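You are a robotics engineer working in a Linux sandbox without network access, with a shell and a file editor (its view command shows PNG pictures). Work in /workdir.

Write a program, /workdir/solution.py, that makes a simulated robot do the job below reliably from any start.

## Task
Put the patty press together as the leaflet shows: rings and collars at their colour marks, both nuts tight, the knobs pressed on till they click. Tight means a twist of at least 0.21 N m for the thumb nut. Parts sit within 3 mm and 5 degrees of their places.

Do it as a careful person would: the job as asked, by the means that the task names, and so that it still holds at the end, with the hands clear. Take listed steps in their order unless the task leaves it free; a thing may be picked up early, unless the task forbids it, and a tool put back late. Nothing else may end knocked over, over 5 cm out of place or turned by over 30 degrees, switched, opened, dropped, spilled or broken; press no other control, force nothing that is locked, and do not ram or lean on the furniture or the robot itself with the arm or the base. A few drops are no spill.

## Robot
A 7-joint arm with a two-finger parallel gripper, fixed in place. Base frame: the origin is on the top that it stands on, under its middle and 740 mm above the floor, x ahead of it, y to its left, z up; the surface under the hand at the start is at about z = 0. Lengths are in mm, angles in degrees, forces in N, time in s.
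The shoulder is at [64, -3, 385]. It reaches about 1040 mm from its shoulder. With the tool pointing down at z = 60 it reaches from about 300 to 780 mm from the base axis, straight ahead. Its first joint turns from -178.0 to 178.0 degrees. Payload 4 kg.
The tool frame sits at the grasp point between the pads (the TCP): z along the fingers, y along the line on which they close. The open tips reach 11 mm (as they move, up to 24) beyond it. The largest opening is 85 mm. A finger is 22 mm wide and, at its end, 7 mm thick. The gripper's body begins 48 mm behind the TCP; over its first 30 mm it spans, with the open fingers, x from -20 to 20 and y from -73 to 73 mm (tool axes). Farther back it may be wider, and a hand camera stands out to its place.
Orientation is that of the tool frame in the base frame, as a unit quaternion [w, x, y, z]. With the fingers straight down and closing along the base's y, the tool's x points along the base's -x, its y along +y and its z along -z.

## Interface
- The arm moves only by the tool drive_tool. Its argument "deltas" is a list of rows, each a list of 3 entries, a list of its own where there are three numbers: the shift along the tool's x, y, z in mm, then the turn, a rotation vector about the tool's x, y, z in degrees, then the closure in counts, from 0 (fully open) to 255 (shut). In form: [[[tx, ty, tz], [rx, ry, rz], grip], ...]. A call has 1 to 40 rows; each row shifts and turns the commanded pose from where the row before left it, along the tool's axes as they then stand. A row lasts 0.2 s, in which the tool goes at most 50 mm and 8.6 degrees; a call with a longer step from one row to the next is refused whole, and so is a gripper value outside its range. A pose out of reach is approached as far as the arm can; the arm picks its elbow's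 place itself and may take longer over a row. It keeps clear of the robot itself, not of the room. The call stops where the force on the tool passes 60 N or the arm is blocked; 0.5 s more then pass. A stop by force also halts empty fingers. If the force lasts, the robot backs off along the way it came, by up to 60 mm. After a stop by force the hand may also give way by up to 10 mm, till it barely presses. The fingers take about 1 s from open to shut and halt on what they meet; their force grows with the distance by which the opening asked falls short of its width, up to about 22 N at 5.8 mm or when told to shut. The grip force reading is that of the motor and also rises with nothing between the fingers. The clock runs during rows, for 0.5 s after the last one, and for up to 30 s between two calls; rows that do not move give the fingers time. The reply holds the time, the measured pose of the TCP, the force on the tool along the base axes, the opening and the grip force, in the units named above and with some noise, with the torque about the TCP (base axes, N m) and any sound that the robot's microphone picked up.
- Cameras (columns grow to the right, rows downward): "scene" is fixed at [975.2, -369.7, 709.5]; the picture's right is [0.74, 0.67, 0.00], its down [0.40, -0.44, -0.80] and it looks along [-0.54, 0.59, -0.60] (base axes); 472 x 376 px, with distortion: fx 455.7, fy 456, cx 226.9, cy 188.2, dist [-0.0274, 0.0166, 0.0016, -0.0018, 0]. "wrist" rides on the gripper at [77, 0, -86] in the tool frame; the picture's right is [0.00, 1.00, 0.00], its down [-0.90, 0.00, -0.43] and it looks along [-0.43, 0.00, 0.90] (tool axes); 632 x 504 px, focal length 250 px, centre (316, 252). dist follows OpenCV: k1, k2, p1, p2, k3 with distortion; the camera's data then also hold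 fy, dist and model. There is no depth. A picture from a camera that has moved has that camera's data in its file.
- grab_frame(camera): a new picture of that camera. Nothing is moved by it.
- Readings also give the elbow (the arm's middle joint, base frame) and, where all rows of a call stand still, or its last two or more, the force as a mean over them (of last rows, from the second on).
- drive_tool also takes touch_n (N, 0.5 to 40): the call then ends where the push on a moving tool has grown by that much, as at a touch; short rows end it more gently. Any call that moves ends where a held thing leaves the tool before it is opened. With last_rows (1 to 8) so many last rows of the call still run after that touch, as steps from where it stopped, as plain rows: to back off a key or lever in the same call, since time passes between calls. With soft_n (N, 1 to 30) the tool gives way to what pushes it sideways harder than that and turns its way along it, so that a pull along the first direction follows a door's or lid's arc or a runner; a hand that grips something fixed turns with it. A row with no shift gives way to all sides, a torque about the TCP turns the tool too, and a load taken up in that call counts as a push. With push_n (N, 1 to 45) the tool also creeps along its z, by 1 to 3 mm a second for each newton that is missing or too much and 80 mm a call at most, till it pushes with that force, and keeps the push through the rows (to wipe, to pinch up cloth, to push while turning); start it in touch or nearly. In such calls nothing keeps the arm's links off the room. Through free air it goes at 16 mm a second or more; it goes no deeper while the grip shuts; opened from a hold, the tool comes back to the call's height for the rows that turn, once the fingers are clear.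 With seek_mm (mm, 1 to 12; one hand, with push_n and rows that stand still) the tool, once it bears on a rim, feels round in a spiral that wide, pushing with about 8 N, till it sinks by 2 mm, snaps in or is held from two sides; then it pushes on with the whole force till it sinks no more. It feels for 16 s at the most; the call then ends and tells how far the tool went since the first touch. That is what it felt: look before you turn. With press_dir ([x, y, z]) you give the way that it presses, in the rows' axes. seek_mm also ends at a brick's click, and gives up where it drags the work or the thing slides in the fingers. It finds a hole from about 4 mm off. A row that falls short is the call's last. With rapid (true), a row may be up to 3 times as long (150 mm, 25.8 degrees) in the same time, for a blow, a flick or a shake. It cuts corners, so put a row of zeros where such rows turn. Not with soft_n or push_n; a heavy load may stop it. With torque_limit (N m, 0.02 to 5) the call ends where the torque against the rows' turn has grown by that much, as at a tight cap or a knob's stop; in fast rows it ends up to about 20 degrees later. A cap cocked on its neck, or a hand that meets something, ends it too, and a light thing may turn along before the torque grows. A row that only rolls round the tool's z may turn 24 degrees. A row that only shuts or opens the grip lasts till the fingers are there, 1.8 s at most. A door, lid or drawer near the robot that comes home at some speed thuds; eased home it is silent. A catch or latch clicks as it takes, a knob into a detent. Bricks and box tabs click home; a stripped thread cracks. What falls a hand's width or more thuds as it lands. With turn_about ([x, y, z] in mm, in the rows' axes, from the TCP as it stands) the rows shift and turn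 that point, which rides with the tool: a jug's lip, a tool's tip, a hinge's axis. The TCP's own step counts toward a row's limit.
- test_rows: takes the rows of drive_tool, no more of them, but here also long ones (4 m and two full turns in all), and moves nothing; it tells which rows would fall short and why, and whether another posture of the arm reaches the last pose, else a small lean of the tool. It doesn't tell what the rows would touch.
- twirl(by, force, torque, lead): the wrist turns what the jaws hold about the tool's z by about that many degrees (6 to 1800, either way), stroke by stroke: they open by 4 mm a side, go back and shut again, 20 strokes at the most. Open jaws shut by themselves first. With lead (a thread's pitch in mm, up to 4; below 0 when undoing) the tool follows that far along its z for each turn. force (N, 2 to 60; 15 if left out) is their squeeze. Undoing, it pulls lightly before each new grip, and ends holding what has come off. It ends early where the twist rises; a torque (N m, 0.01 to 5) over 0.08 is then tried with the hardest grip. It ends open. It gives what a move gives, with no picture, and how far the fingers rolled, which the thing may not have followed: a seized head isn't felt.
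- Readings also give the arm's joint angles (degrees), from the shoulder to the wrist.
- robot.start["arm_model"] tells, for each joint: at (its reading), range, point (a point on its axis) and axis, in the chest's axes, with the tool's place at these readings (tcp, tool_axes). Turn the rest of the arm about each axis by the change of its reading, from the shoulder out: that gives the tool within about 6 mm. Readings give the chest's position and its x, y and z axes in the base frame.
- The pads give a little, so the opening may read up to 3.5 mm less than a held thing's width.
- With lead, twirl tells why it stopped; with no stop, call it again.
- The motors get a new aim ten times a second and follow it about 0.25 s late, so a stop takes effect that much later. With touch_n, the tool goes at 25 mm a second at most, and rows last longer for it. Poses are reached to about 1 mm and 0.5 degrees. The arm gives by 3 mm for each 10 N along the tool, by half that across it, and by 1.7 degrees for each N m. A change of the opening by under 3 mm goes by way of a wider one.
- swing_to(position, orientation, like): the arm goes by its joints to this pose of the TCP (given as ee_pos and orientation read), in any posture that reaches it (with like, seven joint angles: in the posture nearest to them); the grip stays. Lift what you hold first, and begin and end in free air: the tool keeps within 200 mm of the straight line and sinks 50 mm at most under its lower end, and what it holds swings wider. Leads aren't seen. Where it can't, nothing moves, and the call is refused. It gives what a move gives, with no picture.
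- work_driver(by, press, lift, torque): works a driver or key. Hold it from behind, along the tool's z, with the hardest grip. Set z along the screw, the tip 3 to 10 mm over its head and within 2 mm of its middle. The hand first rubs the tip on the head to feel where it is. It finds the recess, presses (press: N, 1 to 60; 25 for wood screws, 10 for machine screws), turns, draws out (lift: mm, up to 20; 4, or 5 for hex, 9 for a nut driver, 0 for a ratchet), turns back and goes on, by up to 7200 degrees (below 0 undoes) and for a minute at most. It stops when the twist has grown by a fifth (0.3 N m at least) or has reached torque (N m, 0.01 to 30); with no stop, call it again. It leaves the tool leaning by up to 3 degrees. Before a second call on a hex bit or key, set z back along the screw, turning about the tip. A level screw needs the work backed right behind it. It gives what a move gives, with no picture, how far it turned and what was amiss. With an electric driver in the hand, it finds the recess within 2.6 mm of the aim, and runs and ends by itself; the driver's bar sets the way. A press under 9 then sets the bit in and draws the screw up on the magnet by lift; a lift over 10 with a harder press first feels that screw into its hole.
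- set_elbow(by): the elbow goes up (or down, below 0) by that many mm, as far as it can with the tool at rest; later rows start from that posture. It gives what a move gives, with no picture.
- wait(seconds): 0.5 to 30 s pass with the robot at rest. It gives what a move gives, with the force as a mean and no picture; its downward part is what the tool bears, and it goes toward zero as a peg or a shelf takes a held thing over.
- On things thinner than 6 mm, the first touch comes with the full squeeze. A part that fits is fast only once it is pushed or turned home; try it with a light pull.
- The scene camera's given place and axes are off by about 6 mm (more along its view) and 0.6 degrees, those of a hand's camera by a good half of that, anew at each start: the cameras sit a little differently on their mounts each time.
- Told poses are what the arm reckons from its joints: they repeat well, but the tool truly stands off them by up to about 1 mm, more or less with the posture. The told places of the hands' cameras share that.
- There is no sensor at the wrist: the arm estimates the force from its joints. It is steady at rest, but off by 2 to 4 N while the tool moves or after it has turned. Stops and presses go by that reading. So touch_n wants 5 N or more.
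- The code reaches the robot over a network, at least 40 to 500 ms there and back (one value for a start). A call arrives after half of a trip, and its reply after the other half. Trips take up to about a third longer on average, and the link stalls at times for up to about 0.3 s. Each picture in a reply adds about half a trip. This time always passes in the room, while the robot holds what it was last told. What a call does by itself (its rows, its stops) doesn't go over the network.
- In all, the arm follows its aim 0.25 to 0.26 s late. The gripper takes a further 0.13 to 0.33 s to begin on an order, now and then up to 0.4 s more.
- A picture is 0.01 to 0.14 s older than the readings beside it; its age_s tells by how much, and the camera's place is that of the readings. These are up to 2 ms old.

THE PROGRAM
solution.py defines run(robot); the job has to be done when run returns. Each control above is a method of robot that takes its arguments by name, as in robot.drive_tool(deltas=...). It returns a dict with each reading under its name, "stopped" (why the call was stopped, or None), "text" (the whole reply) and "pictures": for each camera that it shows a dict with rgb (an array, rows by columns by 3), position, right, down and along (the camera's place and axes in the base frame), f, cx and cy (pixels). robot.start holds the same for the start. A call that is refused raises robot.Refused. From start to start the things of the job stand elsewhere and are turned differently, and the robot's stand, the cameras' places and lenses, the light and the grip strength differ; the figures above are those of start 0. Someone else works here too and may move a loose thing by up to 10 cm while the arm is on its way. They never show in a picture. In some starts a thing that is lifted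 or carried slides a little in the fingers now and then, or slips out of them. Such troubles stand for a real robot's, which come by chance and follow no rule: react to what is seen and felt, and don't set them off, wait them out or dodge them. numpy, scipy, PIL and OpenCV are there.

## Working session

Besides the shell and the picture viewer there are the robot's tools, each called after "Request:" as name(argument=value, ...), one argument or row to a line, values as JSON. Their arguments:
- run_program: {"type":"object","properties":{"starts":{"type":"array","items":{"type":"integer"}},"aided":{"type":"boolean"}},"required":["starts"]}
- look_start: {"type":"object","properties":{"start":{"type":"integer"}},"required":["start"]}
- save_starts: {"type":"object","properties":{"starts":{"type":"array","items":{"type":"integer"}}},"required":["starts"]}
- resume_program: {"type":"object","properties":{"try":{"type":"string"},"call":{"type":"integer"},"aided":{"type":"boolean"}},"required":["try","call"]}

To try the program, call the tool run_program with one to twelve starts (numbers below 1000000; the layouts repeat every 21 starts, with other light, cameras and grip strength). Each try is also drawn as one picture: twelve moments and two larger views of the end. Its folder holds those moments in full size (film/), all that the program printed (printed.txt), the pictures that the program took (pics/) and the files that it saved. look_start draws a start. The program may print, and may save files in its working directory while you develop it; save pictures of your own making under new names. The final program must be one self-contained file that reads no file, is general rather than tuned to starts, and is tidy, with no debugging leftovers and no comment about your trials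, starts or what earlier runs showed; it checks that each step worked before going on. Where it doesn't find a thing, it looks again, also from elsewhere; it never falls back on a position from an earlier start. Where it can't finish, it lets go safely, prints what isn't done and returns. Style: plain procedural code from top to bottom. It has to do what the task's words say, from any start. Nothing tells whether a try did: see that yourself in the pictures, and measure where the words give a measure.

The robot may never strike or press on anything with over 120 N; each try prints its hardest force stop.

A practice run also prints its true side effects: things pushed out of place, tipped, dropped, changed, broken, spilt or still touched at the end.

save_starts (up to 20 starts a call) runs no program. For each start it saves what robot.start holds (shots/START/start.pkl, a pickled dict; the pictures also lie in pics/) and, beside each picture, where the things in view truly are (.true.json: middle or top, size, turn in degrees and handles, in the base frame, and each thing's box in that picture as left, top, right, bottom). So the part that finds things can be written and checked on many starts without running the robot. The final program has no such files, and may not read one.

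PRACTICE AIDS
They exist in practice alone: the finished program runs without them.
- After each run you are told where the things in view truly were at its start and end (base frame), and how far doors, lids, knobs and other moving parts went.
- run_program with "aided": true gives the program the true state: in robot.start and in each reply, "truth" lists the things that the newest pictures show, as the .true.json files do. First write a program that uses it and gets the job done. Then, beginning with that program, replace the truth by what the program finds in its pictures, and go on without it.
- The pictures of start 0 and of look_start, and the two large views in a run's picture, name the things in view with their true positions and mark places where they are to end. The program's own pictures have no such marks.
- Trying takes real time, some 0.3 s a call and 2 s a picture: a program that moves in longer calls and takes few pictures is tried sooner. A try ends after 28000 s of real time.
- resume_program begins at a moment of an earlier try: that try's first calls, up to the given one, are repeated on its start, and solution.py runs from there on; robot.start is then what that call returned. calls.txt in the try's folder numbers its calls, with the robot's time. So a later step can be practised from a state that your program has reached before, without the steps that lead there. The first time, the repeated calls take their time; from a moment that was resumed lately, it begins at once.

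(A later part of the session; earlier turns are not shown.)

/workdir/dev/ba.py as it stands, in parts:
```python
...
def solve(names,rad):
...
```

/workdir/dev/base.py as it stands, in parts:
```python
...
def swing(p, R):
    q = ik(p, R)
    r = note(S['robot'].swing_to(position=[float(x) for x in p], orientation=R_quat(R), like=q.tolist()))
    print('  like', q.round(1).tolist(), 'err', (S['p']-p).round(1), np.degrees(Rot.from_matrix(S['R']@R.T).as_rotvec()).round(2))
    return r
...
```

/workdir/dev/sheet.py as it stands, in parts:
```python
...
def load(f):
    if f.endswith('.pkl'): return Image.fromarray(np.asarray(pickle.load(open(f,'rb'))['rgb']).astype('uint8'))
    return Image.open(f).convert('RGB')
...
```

View /workdir/pics/a.png

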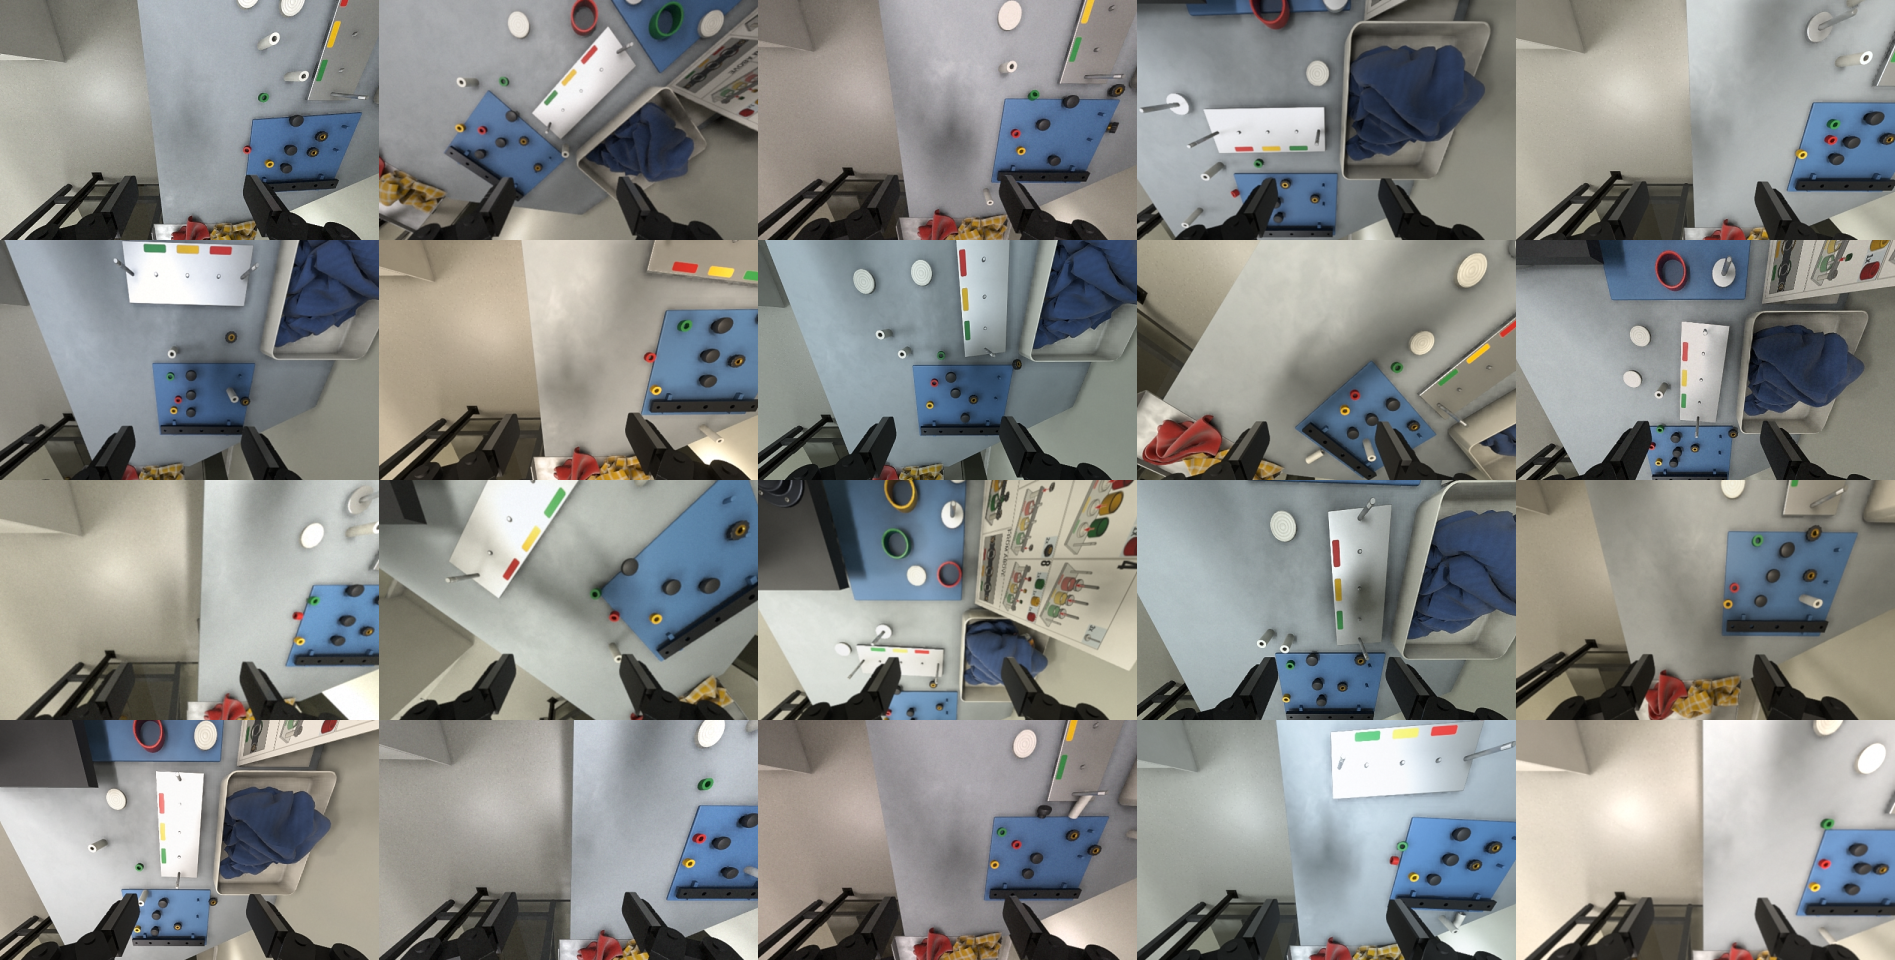

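```bash
mkdir -p /workdir/src; cd /workdir/src; cat > 1_head.py <<'EOF'
"""Puts the patty press together in the leaflet's order.

Every part is found by fitting its outline to pictures of the wrist camera.
Lengths are in mm and angles in degrees. A pose is a pair: a place and a 3 x 3
matrix of axes. A part's place is the middle of its foot; its z axis points up
when it stands as it does in the press.
"""
from functools import lru_cache
from itertools import product
from types import SimpleNamespace

import cv2
import numpy as np
from scipy.spatial import ConvexHull, cKDTree
from scipy.spatial.transform import Rotation

UP = np.array([0.0, 0.0, 1.0])
LEVEL = np.eye(3)

# Round parts: outer wall as (radius, height) from the foot up, radius of the
# bore, circles that show as edges, and circles that show only on the outline.
SHAPES = {
    "disc": dict(wall=[(23, 0), (23, 10), (22.3, 10.8)], bore=0,
                 rims=[(23, 0.3), (22.8, 10.4), (4, 0)], soft=[]),
    "ring": dict(wall=[(27.9, 0), (27.9, 32)], bore=23.8,
                 rims=[(27.8, 0.2), (27.8, 31.8), (23.8, 0.2), (23.8, 31.8)], soft=[]),
    "plunger": dict(wall=[(22.8, 0), (22.8, 8), (5, 8), (5, 81), (3.2, 84)], bore=0,
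                    rims=[(22.7, 0.3), (22.7, 7.8), (5, 8), (3.2, 84)], soft=[(5, 81)]),
    "sleeve": dict(wall=[(10, 0), (10, 58)], bore=4.7,
                   rims=[(10, 0), (10, 58), (4.7, 0.3), (4.7, 57.7)], soft=[]),
    "collar": dict(wall=[(11, 0), (11, 14)], bore=5.7,
                   rims=[(11, 0), (11, 14), (5.7, 0.3), (5.7, 13.7)], soft=[]),
    "nut": dict(wall=[(8, 0), (8, 5), (14.5, 5), (14.5, 16)], bore=4,
                rims=[(14.5, 16), (7.5, 16), (4, 16), (8, 0), (4, 0)], soft=[(14.5, 5)]),
    "knob": dict(wall=[(9, 0), (9, 11), (15.3, 15), (15.3, 21), (13, 23.3), (7, 24.8), (0.1, 25.3)], bore=0,
                 rims=[(5, 0)], soft=[(9, 0), (15.3, 15), (15.3, 21), (13, 23.3), (7, 24.8)]),
}
BRIDGE_SIZE = (135, 16, 10)
BRIDGE_HOLES = [(-120, 5), (-68, 6), (0, 6), (68, 6), (120, 5)]
BASE_SIZE = (134, 54.1, 14)
STATIONS = (-68, 0, 68)
POSTS = (-120, 120)
POST_TOP = 97
MARK_Y, MARK_SIZE = -44.2, (22.85, 6.5)
BOARD_TOP = 8

state = SimpleNamespace()


# ---------------------------------------------------------------- geometry

def unit(v):
    return v / (np.linalg.norm(v, axis=-1, keepdims=True) + 1e-12)


def length(v):
    return np.linalg.norm(v, axis=-1)


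def dot(a, b):
    return (a * b).sum(-1)


def turn(vector):
    """The matrix of a rotation vector given in degrees."""
    return cv2.Rodrigues(np.radians(np.asarray(vector, float)))[0]


def turn_vector(axes):
    return np.degrees(Rotation.from_matrix(axes).as_rotvec())


def angle_about(a, b, axis):
    return np.degrees(np.arctan2(dot(np.cross(a, b), axis), dot(a, b)))


def angle_between(a, b):
    return np.degrees(np.arccos(np.clip(dot(a, b), -1, 1)))


def turn_onto(a, b):
    """The least rotation that takes direction a to direction b."""
    return turn(unit(np.cross(a, b + [1e-7, 2e-7, 0])) * angle_between(a, b))


def to_world(pose, points):
    return np.asarray(points) @ pose[1].T + pose[0]


def to_local(pose, points):
    return (np.asarray(points) - pose[0]) @ pose[1]


def compose(outer, inner):
    return to_world(outer, inner[0]), outer[1] @ inner[1]


def invert(pose):
    return -pose[0] @ pose[1], pose[1].T


def grid(*ranges):
    return np.stack(np.meshgrid(*ranges, indexing="ij"), -1).reshape(-1, len(ranges)).astype(float)


def box_points(low, high, spacing):
    """Points all over the surface of a box."""
    points = grid(*[np.linspace(a, b, int((b - a) / spacing) + 2) for a, b in zip(low, high)])
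    return points[(np.isclose(points, low) | np.isclose(points, high)).any(1)]


def circle(radius, height, spacing, x=0.0):
    """Rows of point and tangent round a level circle."""
    a = np.linspace(0, 2 * np.pi, max(12, int(2 * np.pi * radius / spacing)), endpoint=False)
    return np.c_[x + radius * np.cos(a), radius * np.sin(a), height + 0 * a, -np.sin(a), np.cos(a), 0 * a]


def segment(a, b, spacing):
    """Rows of point and tangent along a straight edge, short of its ends."""
    a, b = np.array(a, float), np.array(b, float)
    count = max(1, round(length(b - a) / spacing))
    return np.c_[a + (np.arange(count)[:, None] + 0.5) / count * (b - a), np.tile(unit(b - a), (count, 1))]


# ---------------------------------------------------------------- shapes of the parts

def height_of(kind):
    return BRIDGE_SIZE[2] if kind == "bridge" else BASE_SIZE[2] if kind == "base" else SHAPES[kind]["wall"][-1][1]


def radius_of(kind):
    return BRIDGE_SIZE[1] if kind == "bridge" else max(r for r, _ in SHAPES[kind]["wall"])


def middle_of(kind, pose):
    return to_world(pose, UP * height_of(kind) / 2)


@lru_cache(None)
def surface(kind, spacing=4.0):
    """Points all over a part, in its own axes."""
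    if kind in SHAPES:
        shape = SHAPES[kind]
        path = [(shape["bore"], 0)] + shape["wall"] + [(shape["bore"], height_of(kind))]
        rows = np.vstack([segment((*a, 0), (*b, 0), spacing) for a, b in zip(path, path[1:])])
        return np.vstack([circle(r, h, spacing)[:, :3] for r, h in rows[:, :2]])
    x, y, z = BRIDGE_SIZE if kind == "bridge" else BASE_SIZE
    boxes = [((-x, -y, 0), (x, y, z))]
    if kind == "base":
        boxes += [((p - 4, -4, z), (p + 4, 4, POST_TOP)) for p in POSTS]
        boxes += [((p - 3, -3, z), (p + 3, 3, z + 7)) for p in STATIONS]
    return np.vstack([box_points(low, high, spacing) for low, high in boxes])


def runs_through(kind, points, rays):
    """Whether the rays from these points pass through a round part."""
    shape = SHAPES[kind]
    radii, heights = np.array(shape["wall"], float).T
    probe = points[:, None] + rays[:, None] * np.geomspace(1, 85, 36)[:, None]
    r, h = np.hypot(probe[..., 0], probe[..., 1]), probe[..., 2]
    solid = (r < np.interp(h, heights, radii) - 0.25) & (r >= shape["bore"] * 1.04)
    return (solid & (h > 0.35) & (h < heights[-1] - 0.35)).any(1)


@lru_cache(None)
def round_model(kind, elevation, distance):
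    """Edges and surface points of a round part that show to an eye in its x-z plane."""
    shape = SHAPES[kind]
    eye = distance * np.array([np.cos(np.radians(elevation)), 0, np.sin(np.radians(elevation))])
    spacing = 1.8 + radius_of(kind) / 16
    edges = [circle(r, h, spacing) for r, h in shape["rims"]]
    outline = [circle(r, h, spacing) for r, h in shape["soft"]]
    for (r0, h0), (r1, h1) in zip(shape["wall"], shape["wall"][1:]):
        if h1 - h0 > 1:
            c = (r0 + (r1 - r0) / (h1 - h0) * (eye[2] - h0)) / max(eye[0], 1e-3)
            for s in (np.sqrt(1 - c * c), -np.sqrt(1 - c * c)) if abs(c) < 1 else ():
                edges.append(segment((r0 * c, r0 * s, h0), (r1 * c, r1 * s, h1), spacing * distance / eye[0]))
    edges += [rows[~runs_through(kind, rows[:, :3], unit(rows[:, :3] - eye))] for rows in outline]
    edges = np.vstack(edges)
    skin = surface(kind, 2 * spacing)
    skin = skin[~runs_through(kind, skin, unit(eye - skin)) & runs_through(kind, skin, unit(skin - eye))]
    return edges[~runs_through(kind, edges[:, :3], unit(eye - edges[:, :3]))], skin[::1 + len(skin) // 40]


def bridge_model(eye):
    x, y, top = BRIDGE_SIZE
    near, far = (top, 0) if eye[2] > top / 2 else (0, top)
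    edges = [circle(r, near, 2.5, at) for at, r in BRIDGE_HOLES]
    for s in (-1, 1):
        edges += [segment((-x, s * y, z), (x, s * y, z), 7) for z in (near, far) if z == near or s * eye[1] > y]
        edges += [segment((s * x, -y, z), (s * x, y, z), 3) for z in (near, far) if z == near or s * eye[0] > x]
    return np.vstack(edges), grid(np.linspace(-130, 130, 14), (-10, 10), [near])


def base_model(eye):
    x, y, top = BASE_SIZE
    a, b = MARK_SIZE
    edges = []
    for s in (-1, 1):
        edges += [segment((4 - x, s * y, top), (x - 4, s * y, top), 7),
                  segment((s * x, 4 - y, top), (s * x, y - 4, top), 5)]
        for at in STATIONS:
            edges += [segment((at - a + 4, MARK_Y + s * b, top), (at + a - 4, MARK_Y + s * b, top), 3),
                      segment((at + s * a, MARK_Y - 3, top), (at + s * a, MARK_Y + 3, top), 1)]
        for at in POSTS:
            foot = np.array([at, 0, 0]) + 3.9 * s * unit(np.cross(UP, eye - [at, 0, 0]))
            edges.append(segment(foot + 20 * UP, foot + 92 * UP, 6))
    return np.vstack(edges), grid(STATIONS, [MARK_Y], [top])


def model(kind, pose, eye):
    """Edge points, their tangents and surface points of a part as an eye sees them."""
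    eye = to_local(pose, eye)
    if kind in SHAPES:
        elevation = 2 * round(np.degrees(np.arctan2(eye[2], np.hypot(eye[0], eye[1]))) / 2)
        edges, skin = round_model(kind, elevation, 1.4 ** round(np.log(length(eye)) / np.log(1.4)))
        pose = pose[0], pose[1] @ turn(UP * np.degrees(np.arctan2(eye[1], eye[0])))
    else:
        edges, skin = bridge_model(eye) if kind == "bridge" else base_model(eye)
    return to_world(pose, edges[:, :3]), edges[:, 3:] @ pose[1].T, to_world(pose, skin)


# ---------------------------------------------------------------- shape of the robot

STAND = ((-100, -140, 68), (120, 220, 102))
POLE = np.array([-55.0, 160.0])


def tip_depth(opening):
    """How far the finger tips reach beyond the TCP."""
    return np.sqrt(57.15 ** 2 - (opening / 2 - 5.5) ** 2) - 32.55


def hand_boxes(opening):
    """The hand as boxes in the tool's axes; the first seven are fingers and palm."""
    gap, tip = opening / 2, tip_depth(opening)
    boxes = []
    for x, thick, back, front in ((11, 7.5, 12, 0), (11, 15, 40, 12), (18, 32, 66, 40)):
        boxes += [((-x, gap, tip - back), (x, gap + thick, tip - front)),
                  ((-x, -gap - thick, tip - back), (x, -gap, tip - front))]
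    span = 62 + opening / 7
    return np.array(boxes + [((-20, -span, -100), (20, span, -48)), ((-46, -46, -300), (46, 46, -78)),
                             ((40, -19, -118), (97, 19, -76)), ((35, -50, -170), (78, 50, -130)),
                             ((-63, -22, -138), (-35, 22, -82))], float)


EOF
cat > 2_vision.py <<'EOF'
# ---------------------------------------------------------------- pictures

def camera_axes(picture):
    u, _, v = np.linalg.svd(np.array([picture["right"], picture["down"], picture["along"]], float).T)
    return u @ v


def colour_masks(rgb):
    """Which pixels have which of the parts' colours, with the colour cast taken out."""
    sample = rgb[::4, ::4].reshape(-1, 3)
    grey = sample[(sample.min(1) > 0.72 * sample.max(1)) & (sample.min(1) > 60) & (sample.max(1) < 245)]
    white = np.median(grey, 0) if len(grey) > 100 else np.full(3, 150, np.float32)
    r, g, b = np.moveaxis((rgb + 4) / (white + 4), -1, 0)
    most, least = np.maximum(np.maximum(r, g), b), np.minimum(np.minimum(r, g), b)
    masks = dict(red=(r > 1.45 * g) & (r > 1.4 * b) & (g - b < 0.35 * (r - b)),
                 yellow=(r > 1.35 * b) & (g - b > 0.45 * (r - b)) & (g < 1.12 * r),
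                 green=(g > 1.2 * r) & (g > 1.1 * b),
                 blue=(b > 1.35 * r) & (b > 1.08 * g) & (b - r > 0.1),
                 black=(most < 0.75) & (most - least < 0.16),
                 pale=(most > 0.3) & (least > 0.7 * most))
    masks["black"] |= cv2.dilate(masks["black"].astype(np.uint8), np.ones((7, 7))).astype(bool) & masks["yellow"]
    return {name: mask.astype(np.uint8) for name, mask in masks.items()}


def edge_field(smooth):
    """Edge direction at twice its angle, with a strength that levels off at 1."""
    gx, gy = cv2.Scharr(smooth, -1, 1, 0) / 32, cv2.Scharr(smooth, -1, 0, 1) / 32
    field = np.dstack([(gx * gx - gy * gy).sum(2), 2 * (gx * gy).sum(2)])
    power = (gx * gx + gy * gy).sum(2)
    floor = 20 + 4 * np.median(power) + 0.15 * cv2.dilate(power, np.ones((5, 5)))
    return cv2.GaussianBlur(field / (power + floor)[..., None], (0, 0), 0.8)


def make_view(picture, tool=None, opening=85.0):
    """A picture made ready for measuring. A wrist picture comes with the tool's pose."""
    smooth = cv2.GaussianBlur(np.asarray(picture["rgb"], np.float32), (0, 0), 0.6)
    view = SimpleNamespace(smooth=smooth, colours=colour_masks(smooth), field=edge_field(smooth), tool=tool,
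                           told=(np.array(picture["position"], float), camera_axes(picture)),
                           focal=picture["f"], centre=np.array([picture["cx"], picture["cy"]], float),
                           clear=np.zeros(smooth.shape[:2], np.uint8))
    view.clear[4:-4, 4:-4] = 1
    if tool is None:
        return view
    return hiding(view, [to_world(tool, grid(*box.T)) for box in hand_boxes(opening)[:7]])


def camera_of(view):
    return view.told if view.tool is None else compose(view.tool, state.mount)


def project(view, points):
    local = to_local(camera_of(view), points)
    return local[..., :2] / np.maximum(local[..., 2:], 1) * view.focal + view.centre


def rays_of(view, pixels):
    flat = (np.asarray(pixels, float) - view.centre) / view.focal
    return np.concatenate([flat, np.ones_like(flat[..., :1])], -1) @ camera_of(view)[1].T


def on_level(view, pixels, z):
    eye, rays = camera_of(view)[0], rays_of(view, pixels)
    return eye + rays * (z - eye[2]) / np.minimum(rays[..., 2:], -1e-3)


def sample(image, pixels, how=cv2.INTER_LINEAR):
    flat = np.clip(pixels, -100, 5000).astype(np.float32).reshape(len(pixels), -1, 2)
    if not flat.size:
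        return np.zeros(pixels.shape[:-1] + image.shape[2:], image.dtype)
    return cv2.remap(image, flat, None, how).reshape(pixels.shape[:-1] + image.shape[2:])


def shows(view, points):
    return sample(view.clear, project(view, points), cv2.INTER_NEAREST) > 0


def hiding(view, bodies):
    """The view without the pixels that these convex bodies cover."""
    clear = view.clear.copy()
    for points in bodies:
        hull = cv2.convexHull(np.clip(project(view, points), -3000, 3000).astype(np.int32))
        cv2.fillConvexPoly(clear, hull, 0)
        cv2.polylines(clear, [hull], True, 0, 3)
    return SimpleNamespace(**{**vars(view), "clear": clear})


# ---------------------------------------------------------------- fitting outlines

def outline_pixels(view, points, tangents):
    pixels = project(view, points)
    along = unit(project(view, points + 0.1 * tangents) - pixels)
    return pixels, np.stack([-along[..., 1], along[..., 0]], -1)


def nearest_edges(view, kind, pose, reach):
    """For each edge point that shows: the point, how its picture moves across the edge for
    each mm that it moves, the offset in pixels to the nearest like edge, and that edge's weight."""
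    eye, axes = camera_of(view)
    points, tangents, _ = model(kind, pose, eye)
    keep = shows(view, points)
    points = points[keep]
    if not len(points):
        return points, points, np.zeros(0), np.zeros(0)
    pixels, normals = outline_pixels(view, points, tangents[keep])
    steps = np.arange(-reach - 1.5, reach + 1.6, 0.5)
    line = pixels[:, None] + steps[:, None] * normals[:, None]
    side = (normals[:, ::-1] * [1, -1])[:, None]
    left, mid, right = (sample(view.smooth, line + s * side, cv2.INTER_CUBIC) for s in (-1, 0, 1))
    profile = (left + 2 * mid + right) / 4
    across = length(profile[:, 2:] - profile[:, :-2])
    a, b, c = across[:, :-2], across[:, 1:-1], across[:, 2:]
    peak = (b > a) & (b >= c) & (b > length(right - left)[:, 2:-2] * 0.9)
    weight = peak * b * b / (b * b + 30 + 0.1 * b.max(1, keepdims=True) ** 2)
    offset = steps[2:-2] + 0.25 * (a - c) / np.minimum(a - 2 * b + c, -1e-6) * peak
    best = np.arange(len(points)), (weight * np.exp(-0.7 * (offset / reach) ** 2)).argmax(1)
    local = to_local((eye, axes), points)
    slope = np.c_[normals, -dot(normals, local[:, :2]) / local[:, 2]] * view.focal / local[:, 2:]
    return points, slope @ axes.T, offset[best], weight[best]


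def robust_solve(matrix, offsets, weights, scale, prior, pull):
    """Least squares that discounts outliers; prior is the weight that draws the step to pull."""
    step = np.zeros(matrix.shape[1])
    for width in (3, 1.5, 1, 1):
        w = weights / (1 + ((offsets - matrix @ step) / (width * scale)) ** 2) ** 2
        step = np.linalg.solve(matrix.T @ (matrix * w[:, None]) + np.diag(prior),
                               matrix.T @ (w * offsets) + prior * pull)
    return step


def nudged(pose, pivot, step):
    """The pose shifted by step[:3] and turned about the pivot by step[3:]."""
    rotation = turn(step[3:])
    return pivot + step[:3] + rotation @ (pose[0] - pivot), rotation @ pose[1]


def motion_rows(points, slopes, pivot):
    return np.c_[slopes, np.radians(np.cross(points - pivot, slopes))]


def fit(views, kind, pose, freedom, reaches=(4, 3, 2, 1.5), frame=LEVEL, pivot=None):
    """Draws a part's outline onto the edges in the views. freedom says how far it is
    likely to be off along and about the axes of frame."""
    prior = 1 / np.maximum(np.array(freedom, float), 1e-3) ** 2
    basis = np.kron(np.eye(2), frame)
    total = np.zeros(6)
    for reach in reaches:
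        about = middle_of(kind, pose) if pivot is None else pivot
        points, slopes, offsets, weights = map(np.concatenate, zip(*[nearest_edges(v, kind, pose, reach) for v in views]))
        step = robust_solve(motion_rows(points, slopes, about) @ basis, offsets, weights, reach / 2, prior, -total)
        pose, total = nudged(pose, about, basis @ step), total + step
    return pose


def support(views, kind, colour, pose):
    """How well the views bear out that the part is at this pose, from 0 to 1."""
    edge = tint = count = 0.0
    for view in views:
        points, _, offsets, weights = nearest_edges(view, kind, pose, 1.5)
        every, _, skin = model(kind, pose, camera_of(view)[0])
        skin = skin[shows(view, skin)]
        if len(points) and (len(skin) or not colour):
            share = len(points) / len(every)
            edge += share * np.mean(weights * np.exp(-(offsets / 1.1) ** 2))
            tint += share * (np.mean(sample(view.colours[colour], project(view, skin))) if colour else 1)
            count += share
    return edge / max(count, 0.3) * min(1, tint / count / 0.75) if count else 0.0


def match(view, kind, colour, pose, shifts):
    """A quick score for the part at each of many small shifts from a pose."""
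    points, tangents, skin = model(kind, pose, camera_of(view)[0])
    thin = 1 + len(points) // 70
    pixels, n = outline_pixels(view, points[::thin], tangents[::thin])
    wanted = np.c_[n[:, 0] ** 2 - n[:, 1] ** 2, 2 * n[:, 0] * n[:, 1]].astype(np.float32)
    middle = middle_of(kind, pose)
    moves = (project(view, middle + shifts) - project(view, middle))[:, None]
    edge = sample(view.field, pixels + moves).reshape(len(shifts), -1) @ wanted.ravel() / len(pixels)
    tint = sample(view.colours[colour], project(view, skin[::2]) + moves).mean(1)
    return edge * np.minimum(1, tint / 0.7)


def calibrate(views, things):
    """Finds how the wrist camera truly sits, from things seen in views from many sides.
    things lists (kind, pose, freedom); their bettered poses are returned."""
    poses = [pose for _, pose, _ in things]
    prior = 1 / np.maximum(np.concatenate([[3, 3, 3, 0.4, 0.4, 0.4]] + [f for _, _, f in things]), 1e-3) ** 2
    for reach in (7, 5, 4, 3, 2, 1.5, 1.5):
        rows = []
        for view, (k, (kind, _, _)) in product(views, enumerate(things)):
            eye, axes = camera_of(view)
            points, slopes, offsets, weights = nearest_edges(view, kind, poses[k], reach)
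            block = np.zeros((len(points), len(prior)))
            block[:, :6] = -motion_rows(points, slopes, eye) @ np.kron(np.eye(2), view.tool[1])
            block[:, 6 * k + 6:6 * k + 12] = motion_rows(points, slopes, poses[k][0])
            rows.append((block, offsets, weights))
        step = robust_solve(*map(np.concatenate, zip(*rows)), reach / 2, prior, 0)
        state.mount = nudged(state.mount, state.mount[0], step[:6])
        poses = [nudged(pose, pose[0], step[6 * k + 6:6 * k + 12]) for k, pose in enumerate(poses)]
    return poses


EOF
cd ../dev; cat > lib.py <<'EOF'
import glob,pickle,time,json,sys
src=''.join(open(f).read() for f in sorted(glob.glob('/workdir/src/[0-9]*.py')))
open('/tmp/sol_all.py','w').write(src)
exec(compile(src,'/tmp/sol_all.py','exec'))
from PIL import Image
np.set_printoptions(precision=2,suppress=True,linewidth=160)
CAM_AX=Rotation.from_euler('xyz',[-25.47,0,90],degrees=True).as_matrix()
state.mount=(np.array([76.6,0,-86.6]),CAM_AX)
def oldview(f):
    d=pickle.load(open(f,'rb'));v=make_view(d,(d['ee_pos'],camera_axes(d)@CAM_AX.T),d['width']);return v
def crop(view,kind,pose,size=236,margin=1.35,text='',gam=.75):
    P,_,sk=model(kind,pose,camera_of(view)[0]);u=project(view,P);c=(u.min(0)+u.max(0))/2;r=max((u.max(0)-u.min(0)).max()/2*margin,15)
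    s=size/2/r;M=np.array([[s,0,size/2-s*c[0]],[0,s,size/2-s*c[1]]])
    im=(255*(cv2.warpAffine(view.smooth,M,(size,size),flags=cv2.INTER_CUBIC).clip(0,255)/255)**gam).astype('uint8')
    for q,ok in zip(u*s+M[:,2],shows(view,P)): cv2.circle(im,(int(q[0]*8),int(q[1]*8)),8,(255,0,255) if ok else (0,255,255),-1,cv2.LINE_AA,3)
    cv2.putText(im,text,(2,12),0,.42,(0,0,0),3);cv2.putText(im,text,(2,12),0,.42,(255,255,0),1)
    return im
def sheet(ims,cols=8,out='/workdir/pics/a.png'):
    ims=list(ims)
    while len(ims)%cols: ims.append(ims[0]*0)
    Image.fromarray(np.vstack([np.hstack(ims[i:i+cols]) for i in range(0,len(ims),cols)])).save(out)
EOF
cat > t2.py <<'EOF'
from lib import *
t=time.time();V=[oldview(f) for f in sorted(glob.glob('../runs/006_start0/v*.pkl'))];print(time.time()-t)
base=(np.array([358.,164,0]),turn(UP*-87))
for vs in ([1,2,3,4],[0,1,2,3,4,26]):
    state.mount=(np.array([76.6,0,-86.6]),CAM_AX)
    t=time.time();b,=calibrate([V[k] for k in vs],[('base',base,[9,9,0,0,0,9])]);print(time.time()-t,state.mount[0],turn_vector(state.mount[1]@CAM_AX.T),b[0],turn_vector(b[1]),support(V[:5],'base',None,b))
V+=[oldview(f) for f in sorted(glob.glob('../runs/009_start0/disc?_0.pkl'))]
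T=[('disc','pale',245,118,0),('disc','pale',52,389,8),('ring','red',139,271,8),('plunger','pale',366,350,0),('plunger','pale',-39,347,8),('sleeve','pale',447,373,0),('collar','red',610,160,8),('nut','black',540,310,8),('nut','black',604,323,8),('knob','black',596,240,8),('knob','black',528,209,8),('bridge','black',725,275,20)]
ims=[];F=[]
for k,c,*p in T:
    pose=(np.array(p,float),turn(UP*90))
    vs=[v for v in V if shows(v,middle_of(k,pose)[None])[0] and length(camera_of(v)[0]-pose[0])<330]
    t=time.time();pose=fit(vs,k,pose,[5,5,5,9,9,9]);print(k,len(vs),pose[0],pose[1][:,2]*57,round(support(vs,k,c,pose),2),round(time.time()-t,2))
    vs.sort(key=lambda v:length(camera_of(v)[0]-pose[0]));ims+=[crop(v,k,pose) for v in (vs[0],min(vs,key=lambda v:unit(camera_of(v)[0]-pose[0])[2]))]
    F.append((k,pose,vs,p))
sheet(ims)
# per-circle residual in (dr,dh)
for k,pose,vs,p in F:
    if k=='bridge':continue
    pose=fit(vs,k,(np.r_[pose[0][:2],p[2]],LEVEL),[5,5,0,0,0,0])
    P,G,d,w=map(np.concatenate,zip(*[nearest_edges(v,k,pose,2) for v in vs]));L=P-pose[0];r=length(L[:,:2]);out=[]
    for R,h in SHAPES[k]['rims']+SHAPES[k]['soft']:
        m=(abs(r-R)<.01)&(abs(L[:,2]-h)<.01)
        if m.sum()>10:
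            s=robust_solve(np.c_[dot(G[m,:2],L[m,:2])/R,G[m,2]],d[m],w[m],1,np.ones(2)*.1,0);out.append(f'({R},{h})->({R+s[0]:.1f},{h+s[1]:.1f}) w{w[m].mean():.2f}')
    print(k,*out)
EOF
python3 t2.py
```

```text
2.286499500274658
0.09481430053710938 [ 80.18  -3.44 -87.29] [-0.31 -0.03  0.2 ] [355.73 165.91  -0.  ] [ -0.     0.   -87.13] 0.8132553073505504
0.138838529586792 [ 80.42  -3.62 -87.09] [-0.33 -0.11  0.11] [355.76 165.92   0.  ] [ -0.    -0.   -87.04] 0.8168065956685302
disc 7 [244.56 117.76  -0.05] [ 1.78 -0.2  56.97] 0.62 0.05
disc 4 [ 52.16 388.25   8.32] [ 3.52 -0.26 56.89] 0.71 0.02
ring 7 [138.35 270.41   8.51] [ 0.92  0.55 56.99] 0.59 0.05
plunger 10 [365.34 350.2    2.41] [ 0.47 -0.68 56.99] 0.46 0.08
plunger 3 [-39.58 346.67  10.62] [ 2.5   0.7  56.94] 0.56 0.03
sleeve 9 [447.33 372.63  -0.19] [-0.11 -0.35 57.  ] 0.61 0.05
collar 13 [608.99 159.74   7.79] [ 0.6  -0.66 56.99] 0.67 0.07
nut 17 [539.73 310.11   7.88] [ 0.   -2.21 56.96] 0.45 0.12
nut 14 [603.81 323.28   7.62] [-0.13 -2.45 56.95] 0.47 0.08
knob 17 [595.54 240.18   8.39] [-0.56 -1.52 56.98] 0.67 0.11
knob 19 [527.3  209.25   8.55] [-0.12 -1.28 56.99] 0.57 0.11
bridge 11 [724.57 274.4   19.9 ] [-0.17 -0.04 57.  ] 0.63 0.11
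disc (23,0.3)->(22.7,0.6) w0.74 (22.8,10.4)->(23.1,10.2) w0.90
disc (23,0.3)->(22.9,-0.1) w0.88 (22.8,10.4)->(23.3,9.7) w0.90
ring (27.8,0.2)->(27.5,0.5) w0.84 (27.8,31.8)->(27.8,32.2) w0.88 (23.8,0.2)->(24.3,1.3) w0.68 (23.8,31.8)->(23.9,31.5) w0.89
plunger (22.7,0.3)->(22.5,-0.3) w0.63 (22.7,7.8)->(23.0,10.0) w0.80 (5,8)->(4.2,9.9) w0.47 (3.2,84)->(3.0,84.3) w0.69 (5,81)->(5.0,81.0) w0.68
plunger (22.7,0.3)->(21.6,-1.8) w0.46 (22.7,7.8)->(23.0,8.4) w0.84 (5,8)->(5.2,9.9) w0.70 (3.2,84)->(4.0,83.8) w0.08
sleeve (10,0)->(9.9,0.6) w0.76 (10,58)->(9.9,57.8) w0.87 (4.7,57.7)->(4.4,57.2) w0.88
collar (11,0)->(10.7,0.6) w0.88 (11,14)->(10.9,13.7) w0.88 (5.7,0.3)->(6.1,0.3) w0.53 (5.7,13.7)->(5.6,13.3) w0.89
nut (14.5,16)->(14.4,15.4) w0.78 (7.5,16)->(7.8,16.3) w0.87 (4,16)->(4.3,15.6) w0.84 (8,0)->(7.2,0.5) w0.63 (4,0)->(4.0,-0.4) w0.28 (14.5,5)->(14.4,6.3) w0.70
nut (14.5,16)->(14.3,15.2) w0.77 (7.5,16)->(7.7,16.1) w0.84 (4,16)->(4.2,15.2) w0.82 (8,0)->(7.7,0.1) w0.39 (4,0)->(4.5,0.5) w0.43 (14.5,5)->(14.2,5.9) w0.72
knob (9,0)->(9.4,0.4) w0.80 (15.3,15)->(15.2,13.4) w0.81 (15.3,21)->(15.2,21.6) w0.88 (13,23.3)->(13.9,23.6) w0.90
knob (9,0)->(9.2,0.2) w0.82 (15.3,15)->(15.1,13.5) w0.78 (15.3,21)->(15.2,21.8) w0.87 (13,23.3)->(13.7,23.7) w0.89
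```

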